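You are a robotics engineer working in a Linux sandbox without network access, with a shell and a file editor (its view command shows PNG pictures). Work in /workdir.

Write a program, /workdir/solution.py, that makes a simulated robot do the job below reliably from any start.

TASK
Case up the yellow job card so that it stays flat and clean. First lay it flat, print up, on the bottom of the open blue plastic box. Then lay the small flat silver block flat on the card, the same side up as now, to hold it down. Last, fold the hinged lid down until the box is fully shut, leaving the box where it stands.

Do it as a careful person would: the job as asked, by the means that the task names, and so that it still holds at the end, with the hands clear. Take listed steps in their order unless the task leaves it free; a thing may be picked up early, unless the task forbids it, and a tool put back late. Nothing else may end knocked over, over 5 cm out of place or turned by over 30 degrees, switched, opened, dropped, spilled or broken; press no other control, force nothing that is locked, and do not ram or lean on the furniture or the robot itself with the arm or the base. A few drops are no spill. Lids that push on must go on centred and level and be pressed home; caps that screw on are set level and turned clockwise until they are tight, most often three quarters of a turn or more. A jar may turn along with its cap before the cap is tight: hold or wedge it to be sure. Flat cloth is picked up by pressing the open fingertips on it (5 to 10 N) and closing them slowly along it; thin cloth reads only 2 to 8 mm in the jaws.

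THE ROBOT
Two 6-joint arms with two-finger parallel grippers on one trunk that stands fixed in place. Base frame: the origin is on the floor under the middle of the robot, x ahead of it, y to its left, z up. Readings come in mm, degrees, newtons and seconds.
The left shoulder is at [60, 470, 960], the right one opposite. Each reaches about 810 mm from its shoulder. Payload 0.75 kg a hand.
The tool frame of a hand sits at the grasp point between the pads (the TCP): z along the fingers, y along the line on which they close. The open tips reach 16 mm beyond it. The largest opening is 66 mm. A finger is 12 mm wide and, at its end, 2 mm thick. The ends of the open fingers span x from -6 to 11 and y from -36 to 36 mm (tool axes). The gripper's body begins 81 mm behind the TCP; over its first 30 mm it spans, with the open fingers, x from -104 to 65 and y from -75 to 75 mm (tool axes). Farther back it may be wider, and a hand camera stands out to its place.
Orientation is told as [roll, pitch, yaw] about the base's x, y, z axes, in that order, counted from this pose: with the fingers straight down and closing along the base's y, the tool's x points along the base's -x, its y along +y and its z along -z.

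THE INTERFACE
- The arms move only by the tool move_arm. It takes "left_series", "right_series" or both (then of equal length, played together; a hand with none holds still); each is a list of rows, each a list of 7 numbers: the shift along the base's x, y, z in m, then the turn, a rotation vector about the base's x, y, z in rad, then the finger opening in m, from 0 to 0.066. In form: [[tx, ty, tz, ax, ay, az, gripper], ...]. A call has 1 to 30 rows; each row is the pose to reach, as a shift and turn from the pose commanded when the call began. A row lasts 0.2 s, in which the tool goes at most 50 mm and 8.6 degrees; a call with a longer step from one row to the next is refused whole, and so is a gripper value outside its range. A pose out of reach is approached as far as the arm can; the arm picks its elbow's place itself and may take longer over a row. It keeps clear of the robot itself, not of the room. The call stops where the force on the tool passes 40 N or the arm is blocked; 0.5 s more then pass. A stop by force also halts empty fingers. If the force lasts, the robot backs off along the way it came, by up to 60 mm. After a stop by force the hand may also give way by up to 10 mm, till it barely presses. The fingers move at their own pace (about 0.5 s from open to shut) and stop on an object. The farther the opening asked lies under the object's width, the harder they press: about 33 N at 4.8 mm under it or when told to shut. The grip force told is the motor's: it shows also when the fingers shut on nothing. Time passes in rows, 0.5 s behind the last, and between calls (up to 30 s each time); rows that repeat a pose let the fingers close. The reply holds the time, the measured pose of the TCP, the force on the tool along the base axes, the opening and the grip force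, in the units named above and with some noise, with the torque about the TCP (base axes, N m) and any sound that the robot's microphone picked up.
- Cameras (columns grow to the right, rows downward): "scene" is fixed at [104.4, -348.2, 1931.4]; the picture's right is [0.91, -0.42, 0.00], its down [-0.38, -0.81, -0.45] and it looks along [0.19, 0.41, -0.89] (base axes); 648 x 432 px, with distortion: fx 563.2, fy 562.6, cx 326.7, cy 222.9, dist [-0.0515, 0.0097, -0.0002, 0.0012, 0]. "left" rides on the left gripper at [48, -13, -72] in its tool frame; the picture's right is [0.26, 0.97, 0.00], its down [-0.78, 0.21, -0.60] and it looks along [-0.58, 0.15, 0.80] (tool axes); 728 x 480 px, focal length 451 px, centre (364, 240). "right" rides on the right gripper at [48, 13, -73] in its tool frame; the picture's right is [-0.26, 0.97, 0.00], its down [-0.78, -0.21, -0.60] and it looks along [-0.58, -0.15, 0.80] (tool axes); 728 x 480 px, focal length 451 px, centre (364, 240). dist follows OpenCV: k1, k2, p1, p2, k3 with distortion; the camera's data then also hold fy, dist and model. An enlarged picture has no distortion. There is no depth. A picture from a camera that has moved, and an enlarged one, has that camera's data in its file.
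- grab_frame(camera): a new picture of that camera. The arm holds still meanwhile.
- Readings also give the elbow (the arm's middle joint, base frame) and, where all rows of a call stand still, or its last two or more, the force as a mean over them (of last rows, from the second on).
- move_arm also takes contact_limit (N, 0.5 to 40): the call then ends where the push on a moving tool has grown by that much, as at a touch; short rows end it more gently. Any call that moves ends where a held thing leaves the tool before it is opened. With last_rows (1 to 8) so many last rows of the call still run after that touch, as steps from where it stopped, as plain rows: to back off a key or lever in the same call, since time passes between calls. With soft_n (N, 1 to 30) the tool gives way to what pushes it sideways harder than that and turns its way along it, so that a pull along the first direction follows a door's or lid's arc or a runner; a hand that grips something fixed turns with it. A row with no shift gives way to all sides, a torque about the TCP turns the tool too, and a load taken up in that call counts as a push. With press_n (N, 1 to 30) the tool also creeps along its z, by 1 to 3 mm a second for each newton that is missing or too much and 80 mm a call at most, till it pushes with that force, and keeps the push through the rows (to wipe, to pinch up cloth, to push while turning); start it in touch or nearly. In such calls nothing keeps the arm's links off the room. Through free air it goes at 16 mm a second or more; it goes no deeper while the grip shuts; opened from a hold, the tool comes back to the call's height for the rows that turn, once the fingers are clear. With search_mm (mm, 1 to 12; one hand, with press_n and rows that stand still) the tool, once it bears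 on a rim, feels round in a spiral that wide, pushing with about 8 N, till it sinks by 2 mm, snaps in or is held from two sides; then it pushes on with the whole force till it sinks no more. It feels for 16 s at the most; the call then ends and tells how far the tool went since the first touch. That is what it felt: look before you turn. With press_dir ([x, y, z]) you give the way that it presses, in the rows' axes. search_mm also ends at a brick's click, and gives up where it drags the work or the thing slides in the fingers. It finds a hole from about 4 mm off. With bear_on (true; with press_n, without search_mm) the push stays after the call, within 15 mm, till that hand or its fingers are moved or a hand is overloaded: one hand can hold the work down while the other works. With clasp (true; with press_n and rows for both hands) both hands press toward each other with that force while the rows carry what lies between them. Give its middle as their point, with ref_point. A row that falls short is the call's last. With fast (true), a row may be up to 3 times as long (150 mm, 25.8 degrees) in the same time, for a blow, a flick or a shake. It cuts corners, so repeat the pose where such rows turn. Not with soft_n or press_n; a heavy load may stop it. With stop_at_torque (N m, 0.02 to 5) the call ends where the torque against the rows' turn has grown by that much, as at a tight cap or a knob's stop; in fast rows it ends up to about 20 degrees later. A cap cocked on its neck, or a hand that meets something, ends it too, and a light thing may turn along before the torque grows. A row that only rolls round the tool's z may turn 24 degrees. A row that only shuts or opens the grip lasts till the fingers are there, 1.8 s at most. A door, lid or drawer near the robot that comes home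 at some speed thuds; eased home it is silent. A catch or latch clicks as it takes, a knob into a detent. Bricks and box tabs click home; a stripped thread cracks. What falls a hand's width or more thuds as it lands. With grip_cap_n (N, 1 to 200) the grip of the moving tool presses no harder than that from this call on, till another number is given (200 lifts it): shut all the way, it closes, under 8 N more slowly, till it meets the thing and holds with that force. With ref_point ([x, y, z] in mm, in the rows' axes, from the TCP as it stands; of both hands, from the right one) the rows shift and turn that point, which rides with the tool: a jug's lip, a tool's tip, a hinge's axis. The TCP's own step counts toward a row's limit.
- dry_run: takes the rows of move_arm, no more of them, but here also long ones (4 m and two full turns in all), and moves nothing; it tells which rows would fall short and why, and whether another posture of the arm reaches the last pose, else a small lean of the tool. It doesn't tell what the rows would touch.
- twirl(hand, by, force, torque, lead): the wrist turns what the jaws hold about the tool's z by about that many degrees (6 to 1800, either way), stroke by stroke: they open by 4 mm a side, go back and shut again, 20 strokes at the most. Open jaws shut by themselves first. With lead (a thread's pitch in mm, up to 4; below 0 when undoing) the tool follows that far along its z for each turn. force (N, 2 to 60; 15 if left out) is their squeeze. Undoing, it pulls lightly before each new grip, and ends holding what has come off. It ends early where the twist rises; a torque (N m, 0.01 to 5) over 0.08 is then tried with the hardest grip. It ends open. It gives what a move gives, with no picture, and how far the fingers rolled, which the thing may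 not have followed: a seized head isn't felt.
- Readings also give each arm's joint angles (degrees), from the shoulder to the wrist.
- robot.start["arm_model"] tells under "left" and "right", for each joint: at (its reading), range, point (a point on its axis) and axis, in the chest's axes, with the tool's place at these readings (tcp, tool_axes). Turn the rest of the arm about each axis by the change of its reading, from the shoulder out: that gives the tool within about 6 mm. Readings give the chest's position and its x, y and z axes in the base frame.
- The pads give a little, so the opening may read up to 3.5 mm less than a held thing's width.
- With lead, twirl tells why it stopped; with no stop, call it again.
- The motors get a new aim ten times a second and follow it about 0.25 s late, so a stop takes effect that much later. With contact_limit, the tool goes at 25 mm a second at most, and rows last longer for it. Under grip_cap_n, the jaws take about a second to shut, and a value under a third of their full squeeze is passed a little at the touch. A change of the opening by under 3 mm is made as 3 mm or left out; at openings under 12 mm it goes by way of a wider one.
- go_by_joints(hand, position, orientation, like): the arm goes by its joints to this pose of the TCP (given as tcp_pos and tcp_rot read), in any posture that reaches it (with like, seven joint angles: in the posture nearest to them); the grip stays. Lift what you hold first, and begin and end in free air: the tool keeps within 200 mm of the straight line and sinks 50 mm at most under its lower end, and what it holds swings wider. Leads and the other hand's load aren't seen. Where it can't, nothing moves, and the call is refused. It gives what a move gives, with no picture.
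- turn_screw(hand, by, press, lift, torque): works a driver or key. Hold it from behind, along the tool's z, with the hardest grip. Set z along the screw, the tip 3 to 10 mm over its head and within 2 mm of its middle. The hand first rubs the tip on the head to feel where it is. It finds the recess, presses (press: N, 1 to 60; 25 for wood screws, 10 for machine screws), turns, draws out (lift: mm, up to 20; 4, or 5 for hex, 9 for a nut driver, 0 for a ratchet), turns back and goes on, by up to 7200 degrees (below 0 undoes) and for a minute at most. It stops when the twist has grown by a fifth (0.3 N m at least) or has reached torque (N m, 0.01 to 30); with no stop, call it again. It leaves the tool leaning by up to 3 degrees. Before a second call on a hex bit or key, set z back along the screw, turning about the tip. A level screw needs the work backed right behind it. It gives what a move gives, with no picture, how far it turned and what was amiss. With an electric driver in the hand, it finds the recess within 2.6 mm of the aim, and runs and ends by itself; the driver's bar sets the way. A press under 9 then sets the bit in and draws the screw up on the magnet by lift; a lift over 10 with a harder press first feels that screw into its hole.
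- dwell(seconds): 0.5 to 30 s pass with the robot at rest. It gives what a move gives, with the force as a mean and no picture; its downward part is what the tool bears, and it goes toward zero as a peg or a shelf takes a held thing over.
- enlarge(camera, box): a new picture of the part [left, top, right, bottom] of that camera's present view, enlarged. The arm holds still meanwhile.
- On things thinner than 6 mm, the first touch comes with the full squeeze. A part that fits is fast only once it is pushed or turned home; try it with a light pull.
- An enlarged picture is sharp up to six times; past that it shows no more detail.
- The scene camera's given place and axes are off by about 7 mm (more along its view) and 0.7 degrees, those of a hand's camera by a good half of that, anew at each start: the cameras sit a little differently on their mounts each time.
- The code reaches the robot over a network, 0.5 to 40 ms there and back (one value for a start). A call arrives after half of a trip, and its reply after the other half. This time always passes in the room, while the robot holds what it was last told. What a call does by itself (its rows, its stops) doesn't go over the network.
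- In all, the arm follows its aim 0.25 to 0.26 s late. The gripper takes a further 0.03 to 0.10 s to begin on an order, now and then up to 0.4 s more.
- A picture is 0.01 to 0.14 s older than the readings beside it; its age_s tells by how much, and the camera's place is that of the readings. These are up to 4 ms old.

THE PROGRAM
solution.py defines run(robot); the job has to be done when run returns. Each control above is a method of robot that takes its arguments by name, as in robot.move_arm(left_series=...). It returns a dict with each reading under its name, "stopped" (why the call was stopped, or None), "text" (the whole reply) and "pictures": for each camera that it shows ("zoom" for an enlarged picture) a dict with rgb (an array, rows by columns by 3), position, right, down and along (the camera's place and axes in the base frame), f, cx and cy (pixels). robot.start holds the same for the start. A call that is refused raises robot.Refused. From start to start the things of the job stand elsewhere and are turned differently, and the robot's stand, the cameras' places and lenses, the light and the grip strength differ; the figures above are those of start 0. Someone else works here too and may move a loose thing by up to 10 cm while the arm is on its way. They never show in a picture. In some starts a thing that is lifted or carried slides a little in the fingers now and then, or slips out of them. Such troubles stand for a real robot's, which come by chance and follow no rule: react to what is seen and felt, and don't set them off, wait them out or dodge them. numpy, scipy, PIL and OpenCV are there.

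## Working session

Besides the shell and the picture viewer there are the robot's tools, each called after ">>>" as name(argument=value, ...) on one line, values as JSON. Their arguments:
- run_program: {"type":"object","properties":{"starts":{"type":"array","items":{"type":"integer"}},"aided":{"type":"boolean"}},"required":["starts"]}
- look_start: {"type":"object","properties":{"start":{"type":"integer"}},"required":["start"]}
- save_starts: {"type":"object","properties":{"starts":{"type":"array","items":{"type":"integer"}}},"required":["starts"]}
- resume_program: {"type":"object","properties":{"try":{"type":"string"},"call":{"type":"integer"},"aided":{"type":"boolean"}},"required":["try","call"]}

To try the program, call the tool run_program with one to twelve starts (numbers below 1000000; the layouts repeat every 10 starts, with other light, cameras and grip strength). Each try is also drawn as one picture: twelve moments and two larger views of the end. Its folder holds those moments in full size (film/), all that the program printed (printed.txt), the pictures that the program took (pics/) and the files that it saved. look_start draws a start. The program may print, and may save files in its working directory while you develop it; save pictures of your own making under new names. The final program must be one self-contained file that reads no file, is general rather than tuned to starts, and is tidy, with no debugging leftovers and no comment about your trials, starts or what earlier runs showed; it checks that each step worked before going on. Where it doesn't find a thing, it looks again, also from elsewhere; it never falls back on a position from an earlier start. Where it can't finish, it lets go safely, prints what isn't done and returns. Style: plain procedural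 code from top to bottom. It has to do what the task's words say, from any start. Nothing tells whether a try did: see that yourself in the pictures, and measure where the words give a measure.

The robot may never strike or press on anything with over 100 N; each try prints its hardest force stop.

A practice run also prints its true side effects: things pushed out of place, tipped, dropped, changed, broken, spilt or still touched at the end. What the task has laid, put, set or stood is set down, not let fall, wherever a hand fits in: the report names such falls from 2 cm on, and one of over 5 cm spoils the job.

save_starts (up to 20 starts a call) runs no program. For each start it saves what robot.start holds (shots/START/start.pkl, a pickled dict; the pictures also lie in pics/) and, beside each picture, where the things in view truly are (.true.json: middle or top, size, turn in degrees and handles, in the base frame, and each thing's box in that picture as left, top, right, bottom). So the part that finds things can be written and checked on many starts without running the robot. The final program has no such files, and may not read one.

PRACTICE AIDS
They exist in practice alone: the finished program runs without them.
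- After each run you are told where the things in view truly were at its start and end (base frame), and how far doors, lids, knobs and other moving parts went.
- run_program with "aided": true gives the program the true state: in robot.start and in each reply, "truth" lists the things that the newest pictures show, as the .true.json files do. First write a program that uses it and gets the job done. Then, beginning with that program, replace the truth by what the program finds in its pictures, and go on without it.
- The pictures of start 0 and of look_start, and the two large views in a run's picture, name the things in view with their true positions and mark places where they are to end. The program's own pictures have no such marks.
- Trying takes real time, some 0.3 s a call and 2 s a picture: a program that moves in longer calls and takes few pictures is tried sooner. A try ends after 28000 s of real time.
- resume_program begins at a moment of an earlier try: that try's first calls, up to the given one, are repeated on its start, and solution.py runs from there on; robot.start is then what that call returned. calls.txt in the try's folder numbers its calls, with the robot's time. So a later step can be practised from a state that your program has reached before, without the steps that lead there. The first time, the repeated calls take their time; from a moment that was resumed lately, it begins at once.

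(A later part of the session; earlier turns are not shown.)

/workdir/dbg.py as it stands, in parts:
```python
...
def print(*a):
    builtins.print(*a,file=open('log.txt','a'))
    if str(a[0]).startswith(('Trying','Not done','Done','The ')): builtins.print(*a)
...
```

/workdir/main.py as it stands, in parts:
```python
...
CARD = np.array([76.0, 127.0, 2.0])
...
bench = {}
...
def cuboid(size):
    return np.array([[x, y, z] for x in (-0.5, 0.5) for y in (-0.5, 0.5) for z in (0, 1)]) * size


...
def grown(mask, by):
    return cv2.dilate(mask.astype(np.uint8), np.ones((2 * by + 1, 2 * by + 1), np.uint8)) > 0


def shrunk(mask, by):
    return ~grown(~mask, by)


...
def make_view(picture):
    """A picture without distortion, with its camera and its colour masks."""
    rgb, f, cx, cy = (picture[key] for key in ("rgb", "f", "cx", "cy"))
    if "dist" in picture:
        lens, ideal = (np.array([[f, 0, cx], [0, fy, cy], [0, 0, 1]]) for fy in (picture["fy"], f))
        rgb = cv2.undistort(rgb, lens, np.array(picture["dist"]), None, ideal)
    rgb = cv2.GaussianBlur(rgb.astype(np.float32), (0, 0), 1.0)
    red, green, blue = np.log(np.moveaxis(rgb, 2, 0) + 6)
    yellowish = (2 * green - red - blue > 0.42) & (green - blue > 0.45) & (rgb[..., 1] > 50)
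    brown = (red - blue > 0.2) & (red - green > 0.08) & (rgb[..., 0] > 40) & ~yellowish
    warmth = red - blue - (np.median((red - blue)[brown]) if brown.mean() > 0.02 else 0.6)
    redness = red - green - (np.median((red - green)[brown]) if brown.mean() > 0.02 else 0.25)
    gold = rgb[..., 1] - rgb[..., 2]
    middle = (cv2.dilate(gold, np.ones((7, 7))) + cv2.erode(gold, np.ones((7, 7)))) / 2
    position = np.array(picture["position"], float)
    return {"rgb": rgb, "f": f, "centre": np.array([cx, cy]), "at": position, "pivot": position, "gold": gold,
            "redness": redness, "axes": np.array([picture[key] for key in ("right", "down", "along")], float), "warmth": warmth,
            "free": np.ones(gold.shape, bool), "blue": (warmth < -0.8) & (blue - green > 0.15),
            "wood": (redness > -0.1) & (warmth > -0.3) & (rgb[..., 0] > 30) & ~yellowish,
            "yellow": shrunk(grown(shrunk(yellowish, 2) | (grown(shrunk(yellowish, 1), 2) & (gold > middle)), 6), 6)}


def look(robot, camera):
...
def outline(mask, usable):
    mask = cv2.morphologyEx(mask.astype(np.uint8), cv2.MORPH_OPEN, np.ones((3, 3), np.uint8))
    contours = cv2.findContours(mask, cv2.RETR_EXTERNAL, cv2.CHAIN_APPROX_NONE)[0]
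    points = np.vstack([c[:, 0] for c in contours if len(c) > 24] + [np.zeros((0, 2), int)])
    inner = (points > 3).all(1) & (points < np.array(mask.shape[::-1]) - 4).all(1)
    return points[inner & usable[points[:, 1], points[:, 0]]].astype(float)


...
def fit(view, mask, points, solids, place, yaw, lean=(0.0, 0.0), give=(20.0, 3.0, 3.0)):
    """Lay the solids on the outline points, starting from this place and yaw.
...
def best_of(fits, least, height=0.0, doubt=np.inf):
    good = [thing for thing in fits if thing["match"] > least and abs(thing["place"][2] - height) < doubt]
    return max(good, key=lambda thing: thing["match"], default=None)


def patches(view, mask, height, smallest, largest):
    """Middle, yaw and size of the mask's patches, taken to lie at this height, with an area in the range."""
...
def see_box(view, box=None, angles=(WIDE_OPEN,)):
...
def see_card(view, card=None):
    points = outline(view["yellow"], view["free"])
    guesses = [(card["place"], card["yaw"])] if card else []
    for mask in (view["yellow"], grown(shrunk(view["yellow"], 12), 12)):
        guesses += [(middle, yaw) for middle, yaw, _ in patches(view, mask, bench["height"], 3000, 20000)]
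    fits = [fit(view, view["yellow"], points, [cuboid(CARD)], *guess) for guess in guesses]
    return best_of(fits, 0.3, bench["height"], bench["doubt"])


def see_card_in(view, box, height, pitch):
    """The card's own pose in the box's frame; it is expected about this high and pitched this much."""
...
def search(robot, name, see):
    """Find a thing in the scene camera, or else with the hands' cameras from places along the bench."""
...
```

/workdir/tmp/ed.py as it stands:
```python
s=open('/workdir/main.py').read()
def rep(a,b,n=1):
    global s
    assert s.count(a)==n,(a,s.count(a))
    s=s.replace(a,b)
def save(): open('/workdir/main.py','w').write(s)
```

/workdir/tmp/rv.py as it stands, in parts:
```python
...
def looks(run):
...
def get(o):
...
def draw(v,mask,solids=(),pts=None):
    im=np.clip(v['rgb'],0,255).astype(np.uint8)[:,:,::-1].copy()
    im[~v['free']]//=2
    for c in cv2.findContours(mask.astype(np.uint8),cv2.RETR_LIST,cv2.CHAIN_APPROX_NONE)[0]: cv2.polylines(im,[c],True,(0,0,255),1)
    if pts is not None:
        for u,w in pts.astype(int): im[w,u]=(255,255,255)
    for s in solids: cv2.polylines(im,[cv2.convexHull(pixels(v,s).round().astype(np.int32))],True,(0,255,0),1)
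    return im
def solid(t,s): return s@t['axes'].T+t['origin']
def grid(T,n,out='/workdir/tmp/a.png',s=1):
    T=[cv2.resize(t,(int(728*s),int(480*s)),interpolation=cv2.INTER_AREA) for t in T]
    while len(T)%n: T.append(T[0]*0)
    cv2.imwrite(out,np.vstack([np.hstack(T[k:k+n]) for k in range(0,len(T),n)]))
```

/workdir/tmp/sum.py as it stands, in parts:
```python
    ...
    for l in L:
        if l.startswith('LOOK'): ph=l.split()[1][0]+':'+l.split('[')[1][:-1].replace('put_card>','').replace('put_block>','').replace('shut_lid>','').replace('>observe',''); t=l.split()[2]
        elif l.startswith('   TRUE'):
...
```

```bash
cd /workdir && grep -v '^ [lr] t=' runs/021_start40/log.txt | sed -e 's/put_card>//; s/\.0\b//g; s/  */ /g; s/h box lid.*h box \[/box [/; s/TRUE.* card/TRUE card/; s/array//g; s/np.float64//g' | head -120 | cut -c1-150
```

```text
LOOK scene t=4.2 [find_box>search]
 TRUE card [390, -170, 901] -90 t0 | block [370, 280, 904] 0 t0 | x lid [522, 70, 1010] 105 t | h box [410, 70, 921] -90 t0
 see_box [415. 79.8 904.9] yaw -0.6 lean [-0.3 0.2] m 0.88 105
LOOK left t=7.2 [oversee>observe]
 calibrate (([-2.8, -2.2, 4.5]), np.float32(0.8165911))
 TRUE card [390, -170, 901] -90 t0 | block [370, 280, 904] 0 t0 | x lid [522, 70, 1010] 105 t | h box [410, 70, 921] -90 t0
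 see_box [413.8 67.3 896. ] yaw 1.7 lean [1.7 1.5] m 0.55 105
 see_card_in None
LOOK scene t=11 [search]
 TRUE card [390, -170, 901] -90 t0 | block [370, 280, 904] 0 t0 | x lid [522, 70, 1010] 105 t | h box [410, 70, 921] -90 t0
 see_card [ 378.3 -174.6 901.7] yaw -0.2 lean [ 0.4 -0.6] m 0.88 
LOOK right t=13.4 [slide_to_edge]
 calibrate (([-5.3, 2.5, -1.8]), np.float32(0.69529206))
 TRUE card [390, -170, 901] -90 t0 | block [370, 280, 904] 0 t0 | x lid [522, 70, 1010] 105 t | h box [410, 70, 921] -90 t0
 see_card [ 408.4 -185.8 899.6] yaw -1.4 lean [-5.5 -2.7] m 0.93 
 see_edge (([ 408.4, -420.8, 899.6]), (-5.142764557884243))
LOOK right t=15.8 [slide_to_edge>drag]
 TRUE card [390, -170, 901] -90 t0 | block [370, 280, 904] 0 t0 | x lid [522, 70, 1010] 105 t | h box [410, 70, 921] -90 t0
 see_card [ 398.1 -177.3 895.9] yaw 2.6 lean [-7.1 -5.3] m 0.65 
LOOK right t=16.8 [slide_to_edge>drag]
 TRUE card [390, -170, 901] -90 t0 | block [370, 280, 904] 0 t0 | x lid [522, 70, 1010] 105 t | h box [410, 70, 921] -90 t0
 see_card [ 398.8 -173.3 895.5] yaw 3.4 lean [-8.5 -5.2] m 0.60 
LOOK right t=18.4 [slide_to_edge>drag]
 TRUE card [390, -170, 901] -90 t0 | block [370, 280, 904] 0 t0 | x lid [522, 70, 1010] 105 t | h box [410, 70, 921] -90 t0
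 see_card [ 399.5 -172.8 896.8] yaw 3.8 lean [-8.1 -5. ] m 0.57 
LOOK right t=27.4 [slide_to_edge]
 calibrate (([-5.1, 2.9, -2. ]), np.float32(0.72555244))
 TRUE card [407, -390, 901] -96 t0 | block [370, 280, 904] 0 t0 | x lid [522, 70, 1010] 105 t | h box [410, 70, 921] -90 t0
 see_card [ 417.2 -418.7 904.6] yaw -6.5 lean [-5.2 2.4] m 0.66 
 see_edge (([ 417.2, -428.7, 904.6]), (-2.862405226111747))
LOOK right t=30.5 [slide_to_edge>drag]
 TRUE card [407, -390, 901] -96 t0 | block [370, 280, 904] 0 t0 | x lid [522, 70, 1010] 105 t | h box [410, 70, 921] -90 t0
 see_card [ 408.5 -412.4 903. ] yaw 2 lean [-1.9 1.4] m 0.33 
LOOK right t=31.6 [slide_to_edge>drag]
 TRUE card [407, -390, 901] -96 t0 | block [370, 280, 904] 0 t0 | x lid [522, 70, 1010] 105 t | h box [410, 70, 921] -90 t0
 see_card [ 408.3 -396.2 898.7] yaw -0.4 lean [-9.1 -1.4] m 0.55 
LOOK right t=35.5 [slide_to_edge]
 TRUE card [407, -390, 901] -96 t0 | block [370, 280, 904] 0 t0 | x lid [522, 70, 1010] 105 t | h box [410, 70, 921] -90 t0
 see_card [ 416.3 -418.7 903.6] yaw -6.5 lean [-5. 2.5] m 0.61 
 see_edge (([ 416.3, -429.7, 903.6]), (-1.718358001655459))
LOOK right t=38.6 [slide_to_edge>drag]
 TRUE card [407, -390, 901] -96 t0 | block [370, 280, 904] 0 t0 | x lid [522, 70, 1010] 105 t | h box [410, 70, 921] -90 t0
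 see_card [ 407.1 -412.8 906.3] yaw 1.6 lean [-2.2 1.3] m 0.33 
LOOK right t=39.7 [slide_to_edge>drag]
 TRUE card [407, -390, 901] -96 t0 | block [370, 280, 904] 0 t0 | x lid [522, 70, 1010] 105 t | h box [410, 70, 921] -90 t0
 see_card [ 407.6 -396.6 898.8] yaw -0.2 lean [-8.5 -1.8] m 0.57 
LOOK right t=43.8 [slide_to_edge]
 TRUE card [407, -390, 901] -96 t0 | block [370, 280, 904] 0 t0 | x lid [522, 70, 1010] 105 t | h box [410, 70, 921] -90 t0
 see_card [ 417.9 -419.1 903.5] yaw -6.3 lean [-5.2 2.6] m 0.66 
 see_edge (([ 417.9, -429.1, 903.5]), (-2.862405226111747))
LOOK right t=47 [slide_to_edge>drag]
 TRUE card [407, -390, 901] -96 t0 | block [370, 280, 904] 0 t0 | x lid [522, 70, 1010] 105 t | h box [410, 70, 921] -90 t0
 see_card [ 408.7 -412.3 902.7] yaw 2 lean [-1.7 1.4] m 0.33 
LOOK right t=48.1 [slide_to_edge>drag]
 TRUE card [407, -390, 901] -96 t0 | block [370, 280, 904] 0 t0 | x lid [522, 70, 1010] 105 t | h box [410, 70, 921] -90 t0
 see_card [ 408.7 -396.2 898.9] yaw -0.5 lean [-9.3 -1.2] m 0.56 
LOOK right t=52 [slide_to_edge]
 TRUE card [407, -390, 901] -96 t0 | block [370, 280, 904] 0 t0 | x lid [522, 70, 1010] 105 t | h box [410, 70, 921] -90 t0
 see_card [ 416.3 -421. 904.2] yaw -6.2 lean [-4.6 2.3] m 0.65 
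 see_edge (([ 416.3, -431. , 904.2]), (-1.718358001655459))
LOOK right t=55.1 [slide_to_edge>drag]
 TRUE card [407, -390, 901] -96 t0 | block [370, 280, 904] 0 t0 | x lid [522, 70, 1010] 105 t | h box [410, 70, 921] -90 t0
 see_card None
LOOK right t=59.1 [slide_to_edge]
 TRUE card [407, -390, 901] -96 t0 | block [370, 280, 904] 0 t0 | x lid [522, 70, 1010] 105 t | h box [410, 70, 921] -90 t0
 see_card [ 413.2 -427.2 900.6] yaw -6.6 lean [-3.3 2.6] m 0.57 
 see_edge (([ 413.2, -437.2, 900.6]), (-2.862405226111747))
LOOK right t=62.4 [slide_to_edge>drag]
 TRUE card [407, -390, 901] -96 t0 | block [370, 280, 904] 0 t0 | x lid [522, 70, 1010] 105 t | h box [410, 70, 921] -90 t0
 see_card None
LOOK right t=66.4 [slide_to_edge]
 TRUE card [407, -390, 901] -96 t0 | block [370, 280, 904] 0 t0 | x lid [522, 70, 1010] 105 t | h box [410, 70, 921] -90 t0
 see_card [ 410. -426.7 898.4] yaw -6.3 lean [-3.3 2.1] m 0.56 
 see_edge (([ 410. , -437.7, 898.4]), (-1.718358001655459))
LOOK right t=69.6 [slide_to_edge>drag]
 TRUE card [407, -390, 901] -96 t0 | block [370, 280, 904] 0 t0 | x lid [522, 70, 1010] 105 t | h box [410, 70, 921] -90 t0
 see_card None
LOOK right t=73.6 [slide_to_edge]
 TRUE card [407, -390, 901] -96 t0 | block [370, 280, 904] 0 t0 | x lid [522, 70, 1010] 105 t | h box [410, 70, 921] -90 t0
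 see_card [ 410.1 -425.6 899.4] yaw -6.2 lean [-3.5 2. ] m 0.55 
 see_edge (([ 410.1, -435.6, 899.4]), (-1.718358001655459))
LOOK right t=76.7 [slide_to_edge>drag]
 TRUE card [407, -390, 901] -96 t0 | block [370, 280, 904] 0 t0 | x lid [522, 70, 1010] 105 t | h box [410, 70, 921] -90 t0
 see_card None
LOOK right t=80.7 [slide_to_edge]
 TRUE card [407, -390, 901] -96 t0 | block [370, 280, 904] 0 t0 | x lid [522, 70, 1010] 105 t | h box [410, 70, 921] -90 t0
 see_card [ 408.4 -427.5 898.5] yaw -6.1 lean [-3.2 1.5] m 0.55 
 see_edge (([ 408.4, -438.5, 898.5]), (-1.718358001655459))
LOOK right t=83.9 [slide_to_edge>drag]
 TRUE card [407, -390, 901] -96 t0 | block [370, 280, 904] 0 t0 | x lid [522, 70, 1010] 105 t | h box [410, 70, 921] -90 t0
 see_card None
Trying to lay the card in the box: the card does not come to the bench's edge
LOOK scene t=89.7 [find_box>search]
 TRUE card [407, -390, 901] -96 t0 | block [370, 280, 904] 0 t0 | x lid [522, 70, 1010] 105 t | h box [410, 70, 921] -90 t0
 see_box [412.1 77.1 902.6] yaw -0.5 lean [-0.2 -0. ] m 0.88 105
LOOK left t=92.8 [oversee>observe]
 TRUE card [407, -390, 901] -96 t0 | block [370, 280, 904] 0 t0 | x lid [522, 70, 1010] 105 t | h box [410, 70, 921] -90 t0
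 see_box [412.7 68.9 895.3] yaw 1.5 lean [1.8 1.5] m 0.56 105
 see_card_in None
LOOK scene t=96.5 [search]
 TRUE card [407, -390, 901] -96 t0 | block [370, 280, 904] 0 t0 | x lid [522, 70, 1010] 105 t | h box [410, 70, 921] -90 t0
 see_card None
LOOK left t=98.4 [search]
 TRUE card [407, -390, 901] -96 t0 | block [370, 280, 904] 0 t0 | x lid [522, 70, 1010] 105 t | h box [410, 70, 921] -90 t0
 see_card None
LOOK right t=102.6 [search]
 calibrate (([-5. , 2.6, -1.6]), np.float32(0.7742854))
 TRUE card [407, -390, 901] -96 t0 | block [370, 280, 904] 0 t0 | x lid [522, 70, 1010] 105 t | h box [410, 70, 921] -90 t0
 see_card [ 405.1 -423.4 895.2] yaw -5.9 lean [-6. -1.] m 0.83 
LOOK right t=107.6 [slide_to_edge]
 TRUE card [407, -390, 901] -96 t0 | block [370, 280, 904] 0 t0 | x lid [522, 70, 1010] 105 t | h box [410, 70, 921] -90 t0
 see_card [ 410.8 -420. 895. ] yaw -5.8 lean [-5.2 1.8] m 0.58 
 see_edge (([ 410.8, -431. , 895. ]), (-1.718358001655459))
LOOK right t=109.9 [slide_to_edge>drag]
 TRUE card [407, -390, 901] -96 t0 | block [370, 280, 904] 0 t0 | x lid [522, 70, 1010] 105 t | h box [410, 70, 921] -90 t0
 see_card [ 408.2 -410.6 902.8] yaw 2.7 lean [-2.5 1.8] m 0.32 
LOOK right t=110.9 [slide_to_edge>drag]
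 TRUE card [407, -390, 901] -96 t0 | block [370, 280, 904] 0 t0 | x lid [522, 70, 1010] 105 t | h box [410, 70, 921] -90 t0
 see_card [ 407.8 -396.6 897.5] yaw -0.1 lean [-8.8 -1.7] m 0.56 
LOOK right t=112.5 [slide_to_edge>drag]
```

```bash
cd /workdir/tmp && cat > t6.py <<'E'
from rv import *
import sys
bench.update(height=896,doubt=35)
L=looks(sys.argv[1]); T=[]
for i in map(int,sys.argv[2:]):
    o=L[i]; v=get(o); c=see_card(v)
    print(i,o['head'],c and (c['place'],round(c['yaw'],1),round(c['match'],2)))
    T.append(draw(v,v['yellow'],[solid(c,cuboid(CARD))] if c else []))
grid(T,3,s=0.75)
E
python3 t6.py 021_start40 3 4 5 7 8 9 17 19 20
```

```text
3 LOOK right t=13.4 [put_card>slide_to_edge] (array([ 408.7, -186.2,  900.1]), np.float64(-1.3), np.float64(0.92))
4 LOOK right t=15.8 [put_card>slide_to_edge>drag] (array([ 398.3, -177.3,  896.1]), np.float64(2.6), np.float64(0.65))
5 LOOK right t=16.8 [put_card>slide_to_edge>drag] (array([ 398.9, -173.5,  895.7]), np.float64(3.4), np.float64(0.6))
7 LOOK right t=27.4 [put_card>slide_to_edge] (array([ 417.1, -420.2,  905.8]), np.float64(-6.4), np.float64(0.64))
8 LOOK right t=30.5 [put_card>slide_to_edge>drag] None
9 LOOK right t=31.6 [put_card>slide_to_edge>drag] (array([ 408.1, -396.7,  898.9]), np.float64(-0.3), np.float64(0.56))
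17 LOOK right t=55.1 [put_card>slide_to_edge>drag] None
19 LOOK right t=62.4 [put_card>slide_to_edge>drag] None
20 LOOK right t=66.4 [put_card>slide_to_edge] (array([ 410. , -426.7,  898.5]), np.float64(-6.3), np.float64(0.56))
```

View /workdir/tmp/a.png

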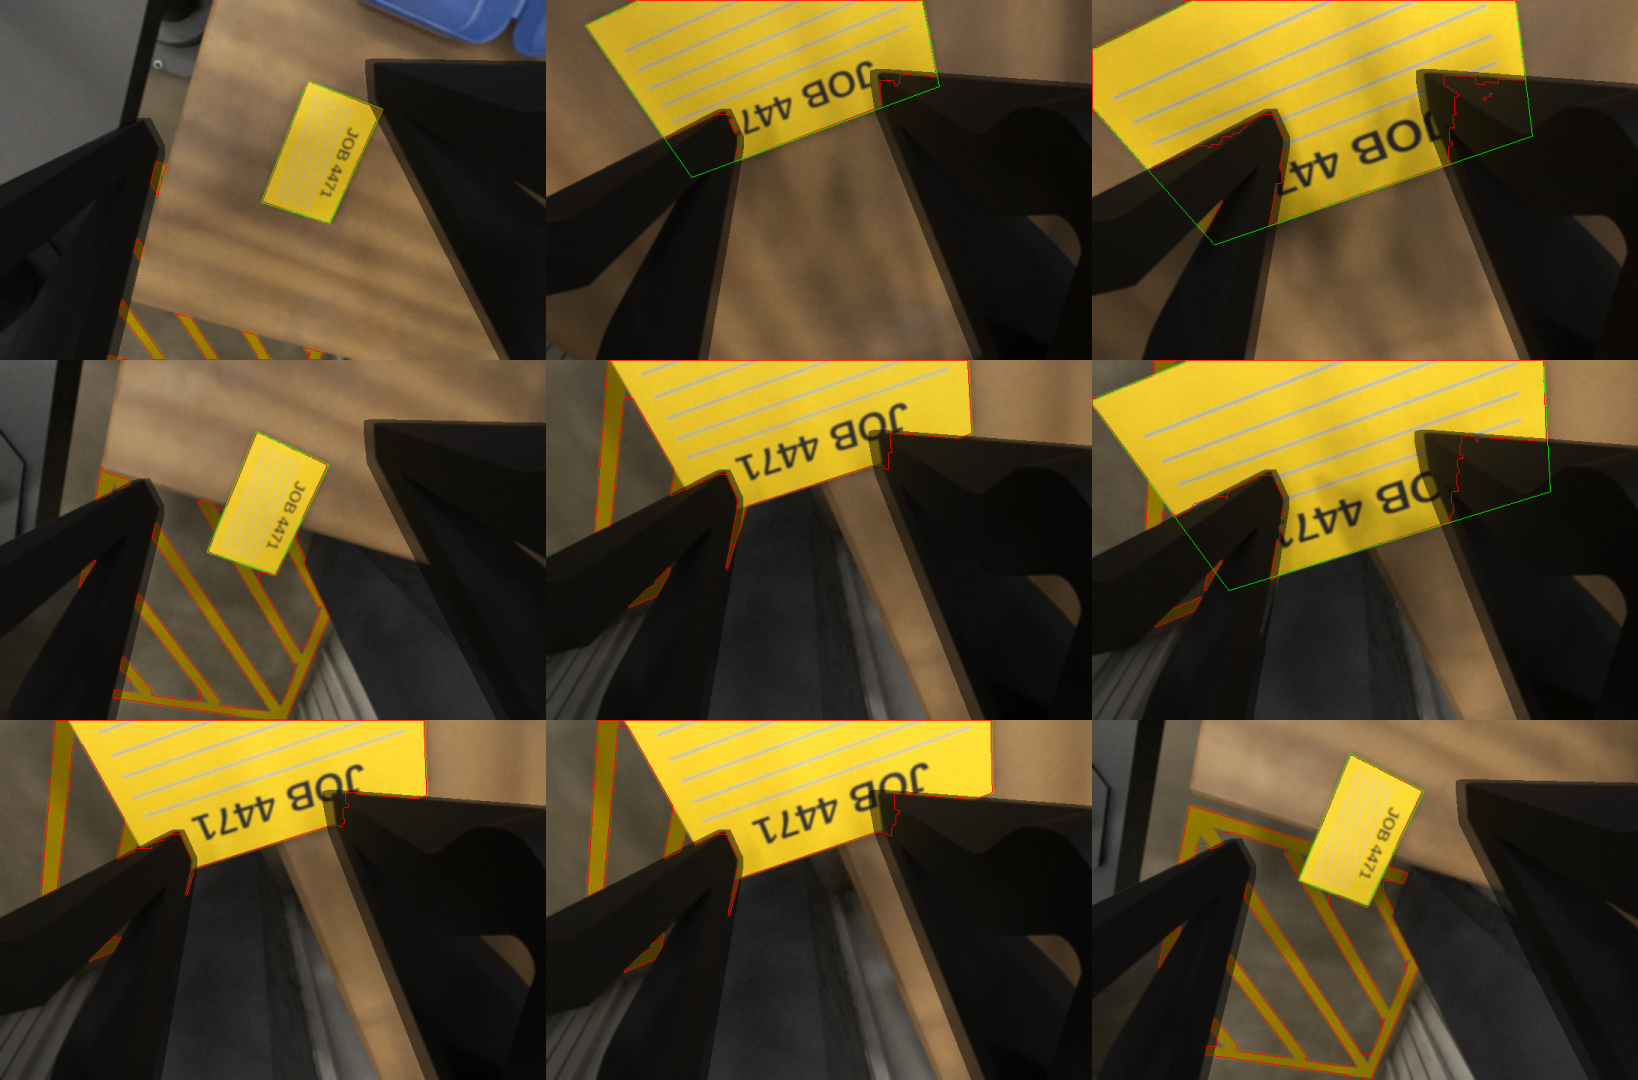

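```bash
cd /workdir && cat > tmp/q.sh <<'E'
#!/bin/bash
# q.sh run from to: one line per look
python3 - "$@" <<'P'
import sys,re
L=open(f'/workdir/runs/{sys.argv[1]}/log.txt').read().split('\n'); out=[]
key=sys.argv[4] if len(sys.argv)>4 else 'card'
for l in L:
    if l.startswith('LOOK'): out.append(f"{sum(o[0].isdigit() for o in out)} "+l.split()[1][0]+' '+l.split()[2][2:]+' '+l.split('[')[1][:-1].split('>')[-1])
    elif l.startswith('   TRUE'):
        m=re.search(key+r' \[(.*?)\] (\S+) t(\S*)',l)
        if m: out[-1]+=f" T({m[1]},{m[2]},{m[3]})".replace('.0','').replace(' ','').replace('T(',' T(')
    elif l.startswith('   calib'): pass
    elif l.startswith('   '): out[-1]+=' '+re.sub(r'(\d)\.\d*',r'\1',re.sub(r'\s+',' ',l.split(' m ')[0].replace('array','').replace('np.float64','').replace('see_','')))+(' m'+l.split(' m ')[1] if ' m ' in l else '')
    elif l and not l.startswith(' '): out.append('## '+l)
print('\n'.join(o[:200] for o in out[int(sys.argv[2]):int(sys.argv[3])]))
P
E
chmod +x tmp/q.sh; tmp/q.sh 021_start50 0 50
```

```text
0 s 4.1 search T(390,-170,901,-90,0)  box [407 80 905 ] yaw -0 lean [0 0] m0.92 105.0
1 l 7.1 observe T(390,-170,901,-90,0)  box [413 68 896] yaw 1 lean [1 1] m0.54 105.0  card_in None
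2 s 10.8 search T(390,-170,901,-90,0)  card [ 367 -166 900] yaw 0 lean [ 0 -0] m0.83 
3 r 13.2 slide_to_edge T(390,-170,901,-90,0)  card [ 409 -185 901] yaw -0 lean [-5 -2] m0.92 
4 r 14.4 slide_to_edge T(390,-170,901,-90,0)  card [ 409 -186 897] yaw -0 lean [-5 -1] m0.94   edge (([ 409, -421, 897]), (-4))
5 r 16.8 drag T(390,-170,901,-90,0)  card [ 398 -176 896] yaw 2 lean [-8 -4] m0.69 
6 r 20.8 slide_to_edge T(390,-170,901,-90,0)  card [ 408 -183 898] yaw -1 lean [-6 -2 ] m0.95   edge (([ 408, -417, 898]), (-4))
7 r 24.0 drag T(390,-170,901,-90,0)  card [ 398 -175 896] yaw 3 lean [-8 -5] m0.68 
8 r 25.0 drag T(435,-146,901,-90,0)  card [ 443 -146 896] yaw 4 lean [-8 -4] m0.76 
9 r 30.5 slide_to_edge T(435,-146,901,-90,0)  card [ 450 -157 896] yaw -1 lean [-6 -1] m0.94   edge (([ 450 , -416, 896]), (-4))
10 r 33.5 drag T(435,-146,901,-90,0)  card [ 442 -149 896] yaw 2 lean [-8 -4] m0.68 
11 r 34.5 drag T(435,-146,901,-90,0)  card [ 443 -147 896] yaw 2 lean [-9 -4] m0.71 
12 r 36.1 drag T(435,-146,901,-90,0)  card [ 443 -147 896] yaw 3 lean [-9 -4] m0.67 
13 r 45.4 slide_to_edge T(447,-388,901,-96,0)  card [ 449 -411 901] yaw -6 lean [-6 1] m0.69   edge (([ 449, -422, 901]), (-1))
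14 r 48.4 drag T(447,-388,901,-96,0)  card [ 453 -404 909] yaw 1 lean [-5 6] m0.43 
15 r 49.3 drag T(447,-388,901,-96,0)  card [ 450 -394 900] yaw -0 lean [-9 -0] m0.61 
16 r 51.0 drag T(447,-388,901,-96,0)  card [ 450 -393 900] yaw -0 lean [-9 -0] m0.58 
17 r 56.6 slide_to_edge T(446,-389,901,-95,0)  card [ 450 -412 902] yaw -5 lean [-6 1] m0.68   edge (([ 450, -422, 902]), (-1))
18 r 59.6 drag T(446,-389,901,-95,0)  card [ 452 -405 909] yaw 2 lean [-5 6] m0.43 
19 r 60.6 drag T(446,-389,901,-95,0)  card [ 448 -396 900] yaw 0 lean [-8 -0] m0.59 
20 r 62.3 drag T(446,-389,901,-95,0)  card [ 449 -394 900] yaw 0 lean [-9 -0] m0.56 
21 r 68.0 slide_to_edge T(446,-389,901,-95,0)  card [ 454 -417 901] yaw -5 lean [-5 2] m0.64   edge (([ 454, -428, 901]), (-1))
22 r 71.0 drag T(446,-389,901,-95,0)  card [ 447 -415 911] yaw 4 lean [-0 4] m0.30 
23 r 71.9 drag T(446,-389,901,-95,0)  card [ 448 -399 902] yaw 1 lean [-7 3] m0.44 
24 r 75.9 slide_to_edge T(446,-389,901,-95,0)  card [ 452 -409 900] yaw -5 lean [-7 2] m0.69   edge (([ 452, -420, 900]), (-1))
25 r 78.8 drag T(446,-389,901,-95,0)  card [ 450 -405 907] yaw 2 lean [-5 3] m0.37 
26 r 79.7 drag T(446,-389,901,-95,0)  card [ 450 -394 900] yaw -0 lean [-9 -0] m0.62 
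27 r 81.4 drag T(446,-389,901,-95,0)  card [ 450 -393 900] yaw 0 lean [-10 -0] m0.60 
28 r 86.9 slide_to_edge T(446,-390,901,-95,0)  card [ 450 -409 899] yaw -5 lean [-7 1] m0.74   edge (([ 450, -418, 899]), (-1))
29 r 90.0 drag T(446,-390,901,-95,0)  card [ 451 -404 906] yaw 1 lean [-6 4] m0.43 
30 r 91.0 drag T(446,-390,901,-95,0)  card [ 450 -395 900] yaw 0 lean [-9 -0] m0.62 
31 r 92.6 drag T(446,-390,901,-95,0)  card [ 450 -395 900] yaw 0 lean [-10 -0] m0.60 
## Trying to lay the card in the box: the card does not come to the bench's edge
32 s 100.3 search T(446,-390,901,-94,0)  box [404 78 903] yaw 0 lean [0 0] m0.94 105.0
33 l 103.3 observe T(446,-390,901,-94,0)  box [413 68 896] yaw 1 lean [1 1] m0.54 105.0  card_in None
34 s 106.9 search T(446,-390,901,-94,0)  card [ 379 -663 896] yaw 45 lean [ 0 -0] m0.33 
35 r 109.4 slide_to_edge T(446,-390,901,-94,0)  card None
## Trying to lay the card in the box: the right camera lost sight of the card
36 s 113.9 search T(446,-390,901,-94,0)  box [404 79 903] yaw 0 lean [0 0] m0.92 105.0
37 l 116.9 observe T(446,-390,901,-94,0)  box [413 68 896] yaw 1 lean [1 1] m0.53 105.0  card_in None
38 s 120.6 search T(446,-390,901,-94,0)  card [ 379 -662 896] yaw 46 lean [-0 -0] m0.32 
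39 r 123.1 slide_to_edge T(446,-390,901,-94,0)  card None
## Trying to lay the card in the box: the right camera lost sight of the card
40 s 127.7 search T(446,-390,901,-94,0)  box [404 79 903] yaw 0 lean [0 0] m0.94 105.0
41 l 130.7 observe T(446,-390,901,-94,0)  box [414 68 896 ] yaw 1 lean [1 1] m0.53 105.0  card_in None
42 s 134.3 search T(446,-390,901,-94,0)  card [ 448 -393 891] yaw 172 lean [0 0] m0.34 
43 r 136.8 slide_to_edge T(446,-390,901,-94,0)  card [ 452 -418 901] yaw -3 lean [-5 2 ] m0.66   edge (([ 452, -428, 901]), (-0))
44 r 139.0 drag T(446,-390,901,-94,0)  card None
45 r 143.0 slide_to_edge T(446,-390,901,-94,0)  card [ 448 -418 896] yaw -3 lean [-5 1] m0.56   edge (([ 448, -428, 896]), (-1))
46 r 146.1 drag T(446,-390,901,-94,0)  card [ 451 -407 909] yaw 3 lean [-5 7] m0.42 
```

```bash
cd /workdir && for r in runs/020_* runs/021_*; do n=$(basename $r); echo "$n drags $(tmp/q.sh $n 0 999 | grep -c ' drag ') $(tmp/q.sh $n 0 999 | grep slide_to_edge | tail -1 | cut -d' ' -f5-)"; done
```

```text
020_start0 drags 6 T(455,-384,901,-94,0)  card [ 458 -405 902] yaw -4 lean [-6 0] m0.70   edge (([ 458, -420, 902]), (-1))
020_start21 drags 5 T(381,-426,901,-89,0)  card [ 367 -416 901] yaw -4 lean [0 0] m0.76   edge (([ 367, -439, 901]), (-4))
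020_start24 drags 5 T(379,-423,901,-89,0)  card [ 379 -415 904] yaw -2 lean [-0 0] m0.77   edge (([ 379, -440 , 904]), (-4))
020_start27 drags 3 T(439,-421,901,-91,0)  card [ 437 -424 902] yaw -3 lean [-0 -0] m0.78   edge (([ 437, -451, 902]), (-1))
020_start29 drags 3 T(392,-419,901,-92,0)  card [ 399 -421 903] yaw 0 lean [-1 -0] m0.79   edge (([ 399, -451, 903]), (1))
020_start32 drags 3 T(380,-467,901,-90,0)  card [ 375 -458 900] yaw 0 lean [ 1 -1] m0.90   edge (([ 375, -490, 900]), (0))
020_start33 drags 6 T(391,-465,901,-91,0)  card [ 395 -466 903] yaw -1 lean [-0 -1] m0.75   edge (([ 395, -499, 903]), (-1))
020_start8 drags 3 T(443,-418,901,-92,0)  card [ 448 -423 904] yaw -2 lean [-1 -0] m0.79   edge (([ 448, -453, 904]), (-0))
021_start40 drags 82 T(414,-397,901,-92,0)  card [ 413 -433 896] yaw -2 lean [-3 1] m0.55   edge (([ 413, -437, 896]), (-1))
021_start41 drags 5 T(382,-427,901,-89,0)  card [ 370 -418 899 ] yaw -3 lean [0 0] m0.76   edge (([ 370, -439, 899 ]), (-4))
021_start42 drags 3 T(381,-465,901,-90,0)  card [ 384 -453 904] yaw 0 lean [0 0] m0.78   edge (([ 384, -485, 904]), (0))
021_start43 drags 3 T(388,-465,901,-90,0)  card [ 392 -464 903] yaw -0 lean [-0 -1] m0.89   edge (([ 392, -497, 903]), (-0))
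021_start44 drags 3 T(435,-421,901,-90,0)  card [ 428 -418 901] yaw -3 lean [ 0 -1] m0.80   edge (([ 428, -445, 901]), (-2))
021_start45 drags 3 T(437,-423,901,-89,0)  card [ 425 -417 899] yaw 0 lean [ 0 -0] m0.79   edge (([ 425, -443, 899]), (-0))
021_start46 drags 3 T(432,-423,901,-89,0)  card [ 421 -416 900 ] yaw -0 lean [ 1 -0] m0.90   edge (([ 421, -441, 900 ]), (-1))
021_start47 drags 3 T(439,-420,901,-91,0)  card [ 437 -422 902] yaw -2 lean [-0 -0] m0.77   edge (([ 437, -451, 902]), (-2))
021_start48 drags 5 T(402,-422,901,-91,0)  card [ 407 -427 902] yaw -1 lean [-1 -0] m0.90   edge (([ 407, -454, 902]), (-0))
021_start49 drags 3 T(393,-418,901,-93,0)  card [ 399 -420 903] yaw 0 lean [-2 -1] m0.89   edge (([ 399, -451 , 903]), (2))
021_start50 drags 43 T(446,-391,901,-92,0)  card None
021_start57 drags 3 T(438,-422,901,-91,0)  card [ 436 -422 902 ] yaw -3 lean [-0 -0] m0.89   edge (([ 436, -448, 902 ]), (-2))
```

```bash
cd /workdir && cp main.py main_v2.py
cat > tmp/t7.py <<'E'
from rv import *
import main_v2, multiprocessing as mp
def job(a):
    run,i,o=a
    bench.update(height=899,doubt=35 if o['cam']!='scene' else 200); main_v2.bench.update(bench)
    v=get(o); 
    mv=main.make_view; main.make_view=main_v2.make_view; v0=get(o); main.make_view=mv
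    if 'observe' in o['head']:
        b=see_box(v)
        if not b: return None
        held='see_held' in o['head']
        c0,c=(see_card_in(x,b,*((60,30) if held else (4,0))) for x in (v0,v))
        k='origin'
    else:
        c0,c=main_v2.see_card(v0),see_card(v); k='place'
    m0,m=(x['match'] if x else 0 for x in (c0,c))
    d=np.linalg.norm(c[k]-c0[k]) if c and c0 else -1
    return run,i,o['head'].split('>')[-1][:-1]+o['cam'][0],m0,m,d
J=[]
for r in sorted(glob.glob('/workdir/runs/02[01]_*')):
    run=r.split('/')[-1]
    for i,o in enumerate(looks(run)[:60]):
        if any('see_card' in k for k in o['rest']): J.append((run,i,o))
print(len(J))
R=[r for r in mp.Pool(8).map(job,J) if r]
import collections
D=collections.defaultdict(list)
for r in R: D[r[2]].append(r[3:])
for k,v in D.items():
    v=np.array(v); g=v[v[:,:2].max(1)>0]
    print(k,len(g),'old mean %.2f min %.2f | new mean %.2f min %.2f | dmax %.1f'%(g[:,0].mean(),g[:,0].min(),g[:,1].mean(),g[:,1].min(),g[:,2].max()))
for r in R:
    if r[4]<r[3]-0.05: print(r[:3],np.round(r[3:],2).tolist())
E
python3 - <<'E'
exec(open('tmp/ed.py').read())
rep('''    brown = (red - blue > 0.2)''','''    bright = yellowish & (rgb[..., 1] > 0.75 * cv2.dilate(rgb[..., 1] * yellowish, np.ones((31, 31))))
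    brown = (red - blue > 0.2)''',1)
rep('''shrunk(grown(shrunk(yellowish, 2) | (grown(shrunk(yellowish, 1), 2) & (gold > middle)), 6), 6)''','''shrunk(grown(shrunk(bright, 2) | (grown(shrunk(bright, 1), 2) & (gold > middle)), 6), 6)''',1)
save()
E
nproc; cd tmp && time OMP_NUM_THREADS=1 python3 t7.py
```

```text
2
432
observel 118 old mean 0.84 min 0.58 | new mean 0.81 min 0.56 | dmax 15.4
searchs 25 old mean 0.76 min 0.00 | new mean 0.80 min 0.32 | dmax 0.0
slide_to_edger 81 old mean 0.78 min 0.39 | new mean 0.92 min 0.81 | dmax 22.9
dragr 114 old mean 0.57 min 0.00 | new mean 0.61 min 0.31 | dmax 7.2
take_cardr 30 old mean 0.90 min 0.81 | new mean 0.90 min 0.81 | dmax 0.8
lay_blockl 13 old mean 0.47 min 0.36 | new mean 0.38 min 0.00 | dmax 6.8/workdir/tmp/t7.py:31: RuntimeWarning: Mean of empty slice.
  print(k,len(g),'old mean %.2f min %.2f | new mean %.2f min %.2f | dmax %.1f'%(g[:,0].mean(),g[:,0].min(),g[:,1].mean(),g[:,1].min(),g[:,2].max()))
numpy/_core/_methods.py:144: RuntimeWarning: invalid value encountered in scalar divide
  ret = ret.dtype.type(ret / rcount)
Traceback (most recent call last):
  File "/workdir/tmp/t7.py", line 31, in <module>
    print(k,len(g),'old mean %.2f min %.2f | new mean %.2f min %.2f | dmax %.1f'%(g[:,0].mean(),g[:,0].min(),g[:,1].mean(),g[:,1].min(),g[:,2].max()))
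                                                                                                ~~~~~~~~~~^^
ValueError: zero-size array to reduction operation minimum which has no identity

real	0m53.561s
user	1m40.259s
sys	0m4.221s
```

```bash
cd /workdir && python3 - <<'E'
exec(open('tmp/ed.py').read())
rep('''    position = np.array(picture["position"], float)
    return {"rgb": rgb, "f": f, "centre": np.array([cx, cy]), "at": position, "pivot": position, "gold": gold,
            "redness": redness, "axes": np.array([picture[key] for key in ("right", "down", "along")], float), "warmth": warmth,
            "free": np.ones(gold.shape, bool), "blue": (warmth < -0.8) & (blue - green > 0.15),
            "wood": (redness > -0.1) & (warmth > -0.3) & (rgb[..., 0] > 30) & ~yellowish,
            "yellow": shrunk(grown(shrunk(bright, 2) | (grown(shrunk(bright, 1), 2) & (gold > middle)), 6), 6)}
''','''    yellow, bright = (shrunk(grown(shrunk(mask, 2) | (grown(shrunk(mask, 1), 2) & (gold > middle)), 6), 6)
                      for mask in (yellowish, bright))
    position = np.array(picture["position"], float)
    return {"rgb": rgb, "f": f, "centre": np.array([cx, cy]), "at": position, "pivot": position,
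            "axes": np.array([picture[key] for key in ("right", "down", "along")], float),
            "gold": gold, "redness": redness, "warmth": warmth, "yellow": yellow, "bright": bright,
            "free": np.ones(gold.shape, bool), "blue": (warmth < -0.8) & (blue - green > 0.15),
            "wood": (redness > -0.1) & (warmth > -0.3) & (rgb[..., 0] > 30) & ~yellowish}
''',1)
rep('''    points = outline(view["yellow"], view["free"])
    guesses = [(card["place"], card["yaw"])] if card else []
    for mask in (view["yellow"], grown(shrunk(view["yellow"], 12), 12)):
        guesses += [(middle, yaw) for middle, yaw, _ in patches(view, mask, bench["height"], 3000, 20000)]
    fits = [fit(view, view["yellow"], points, [cuboid(CARD)], *guess) for guess in guesses]
    return best_of(fits, 0.3, bench["height"], bench["doubt"])
''','''    """The card is all of a yellow patch or, where it meets duller markings on the floor, its bright part."""
    fits = []
    for mask in (view["yellow"], view["bright"]):
        guesses = [(card["place"], card["yaw"])] if card else []
        guesses += [(middle, yaw) for middle, yaw, _ in patches(view, mask, bench["height"], 3000, 20000)]
        fits += [fit(view, mask, outline(mask, view["free"]), [cuboid(CARD)], *guess) for guess in guesses]
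    return best_of(fits, 0.3, bench["height"], bench["doubt"])
''',1)
save()
E
cd tmp; sed -i 's/^    print(k,len(g)/    if len(g): print(k,len(g)/; s/mp.Pool(8)/mp.Pool(2)/' t7.py; cat >> t7.py <<'E'
for r in R:
    if 0<r[4]<0.45 and 'lay_block' not in r[2]: print('low',r[:3],np.round(r[3:],2).tolist())
E
OMP_NUM_THREADS=1 python3 t7.py
```

```text
432
observel 118 old mean 0.84 min 0.58 | new mean 0.84 min 0.58 | dmax 0.0
searchs 25 old mean 0.76 min 0.00 | new mean 0.80 min 0.32 | dmax 0.0
slide_to_edger 81 old mean 0.78 min 0.39 | new mean 0.91 min 0.80 | dmax 22.7
dragr 114 old mean 0.57 min 0.00 | new mean 0.61 min 0.31 | dmax 7.2
take_cardr 30 old mean 0.90 min 0.81 | new mean 0.90 min 0.81 | dmax 0.4
lay_blockl 13 old mean 0.47 min 0.36 | new mean 0.47 min 0.36 | dmax 0.0
searchr 1 old mean 0.84 min 0.84 | new mean 0.90 min 0.90 | dmax 3.8
('021_start50', 47, 'dragr') [0.59, 0.45, 4.82]
low ('021_start40', 14, 'dragr') [0.33, 0.36, 7.2]
low ('021_start40', 19, 'dragr') [0.0, 0.33, -1.0]
low ('021_start40', 21, 'dragr') [0.0, 0.31, -1.0]
low ('021_start40', 23, 'dragr') [0.0, 0.31, -1.0]
low ('021_start40', 32, 'dragr') [0.32, 0.35, 6.49]
low ('021_start40', 42, 'dragr') [0.0, 0.32, -1.0]
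low ('021_start40', 46, 'dragr') [0.0, 0.31, -1.0]
low ('021_start40', 51, 'dragr') [0.0, 0.31, -1.0]
low ('021_start40', 53, 'dragr') [0.0, 0.32, -1.0]
low ('021_start40', 56, 'searchs') [0.0, 0.32, -1.0]
low ('021_start50', 22, 'dragr') [0.0, 0.31, -1.0]
low ('021_start50', 25, 'dragr') [0.37, 0.41, 0.93]
low ('021_start50', 29, 'dragr') [0.43, 0.42, 2.54]
low ('021_start50', 34, 'searchs') [0.33, 0.33, 0.0]
low ('021_start50', 38, 'searchs') [0.32, 0.32, 0.0]
low ('021_start50', 44, 'dragr') [0.0, 0.32, -1.0]
low ('021_start50', 46, 'dragr') [0.33, 0.41, 4.37]
low ('021_start50', 47, 'dragr') [0.59, 0.45, 4.82]
low ('021_start50', 50, 'dragr') [0.43, 0.42, 1.67]
low ('021_start50', 54, 'dragr') [0.0, 0.35, -1.0]
```

```bash
cd /workdir/tmp && sed -i "s/draw(v,v\['yellow'\]/draw(v,v['bright']/" t6.py && python3 t6.py 021_start40 8 14 19 21 32 56 && cp a.png b.png && python3 t6.py 021_start50 22 47 34 && python3 -c "
import cv2,numpy as np
cv2.imwrite('a.png',np.vstack([cv2.imread('b.png'),cv2.imread('a.png')]))"
```

```text
8 LOOK right t=30.5 [put_card>slide_to_edge>drag] None
14 LOOK right t=47.0 [put_card>slide_to_edge>drag] (array([ 414.3, -415.8,  902.6]), np.float64(3.3), np.float64(0.36))
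19 LOOK right t=62.4 [put_card>slide_to_edge>drag] (array([ 406.4, -418.4,  905.9]), np.float64(3.9), np.float64(0.33))
21 LOOK right t=69.6 [put_card>slide_to_edge>drag] (array([ 406.4, -416.1,  905. ]), np.float64(4.2), np.float64(0.31))
32 LOOK right t=109.9 [put_card>slide_to_edge>drag] (array([ 413.8, -413.2,  900.7]), np.float64(4.1), np.float64(0.34))
56 LOOK scene t=188.4 [put_card>search] (array([ 421.8, -406.9,  895.7]), np.float64(-18.2), np.float64(0.32))
22 LOOK right t=71.0 [put_card>slide_to_edge>drag] (array([ 446.2, -413.5,  910.2]), np.float64(4.2), np.float64(0.31))
47 LOOK right t=147.1 [put_card>slide_to_edge>drag] (array([ 448.2, -397.1,  900. ]), np.float64(1.0), np.float64(0.67))
34 LOOK scene t=106.9 [put_card>search] (array([ 379. , -663.5,  896. ]), np.float64(45.9), np.float64(0.33))
```

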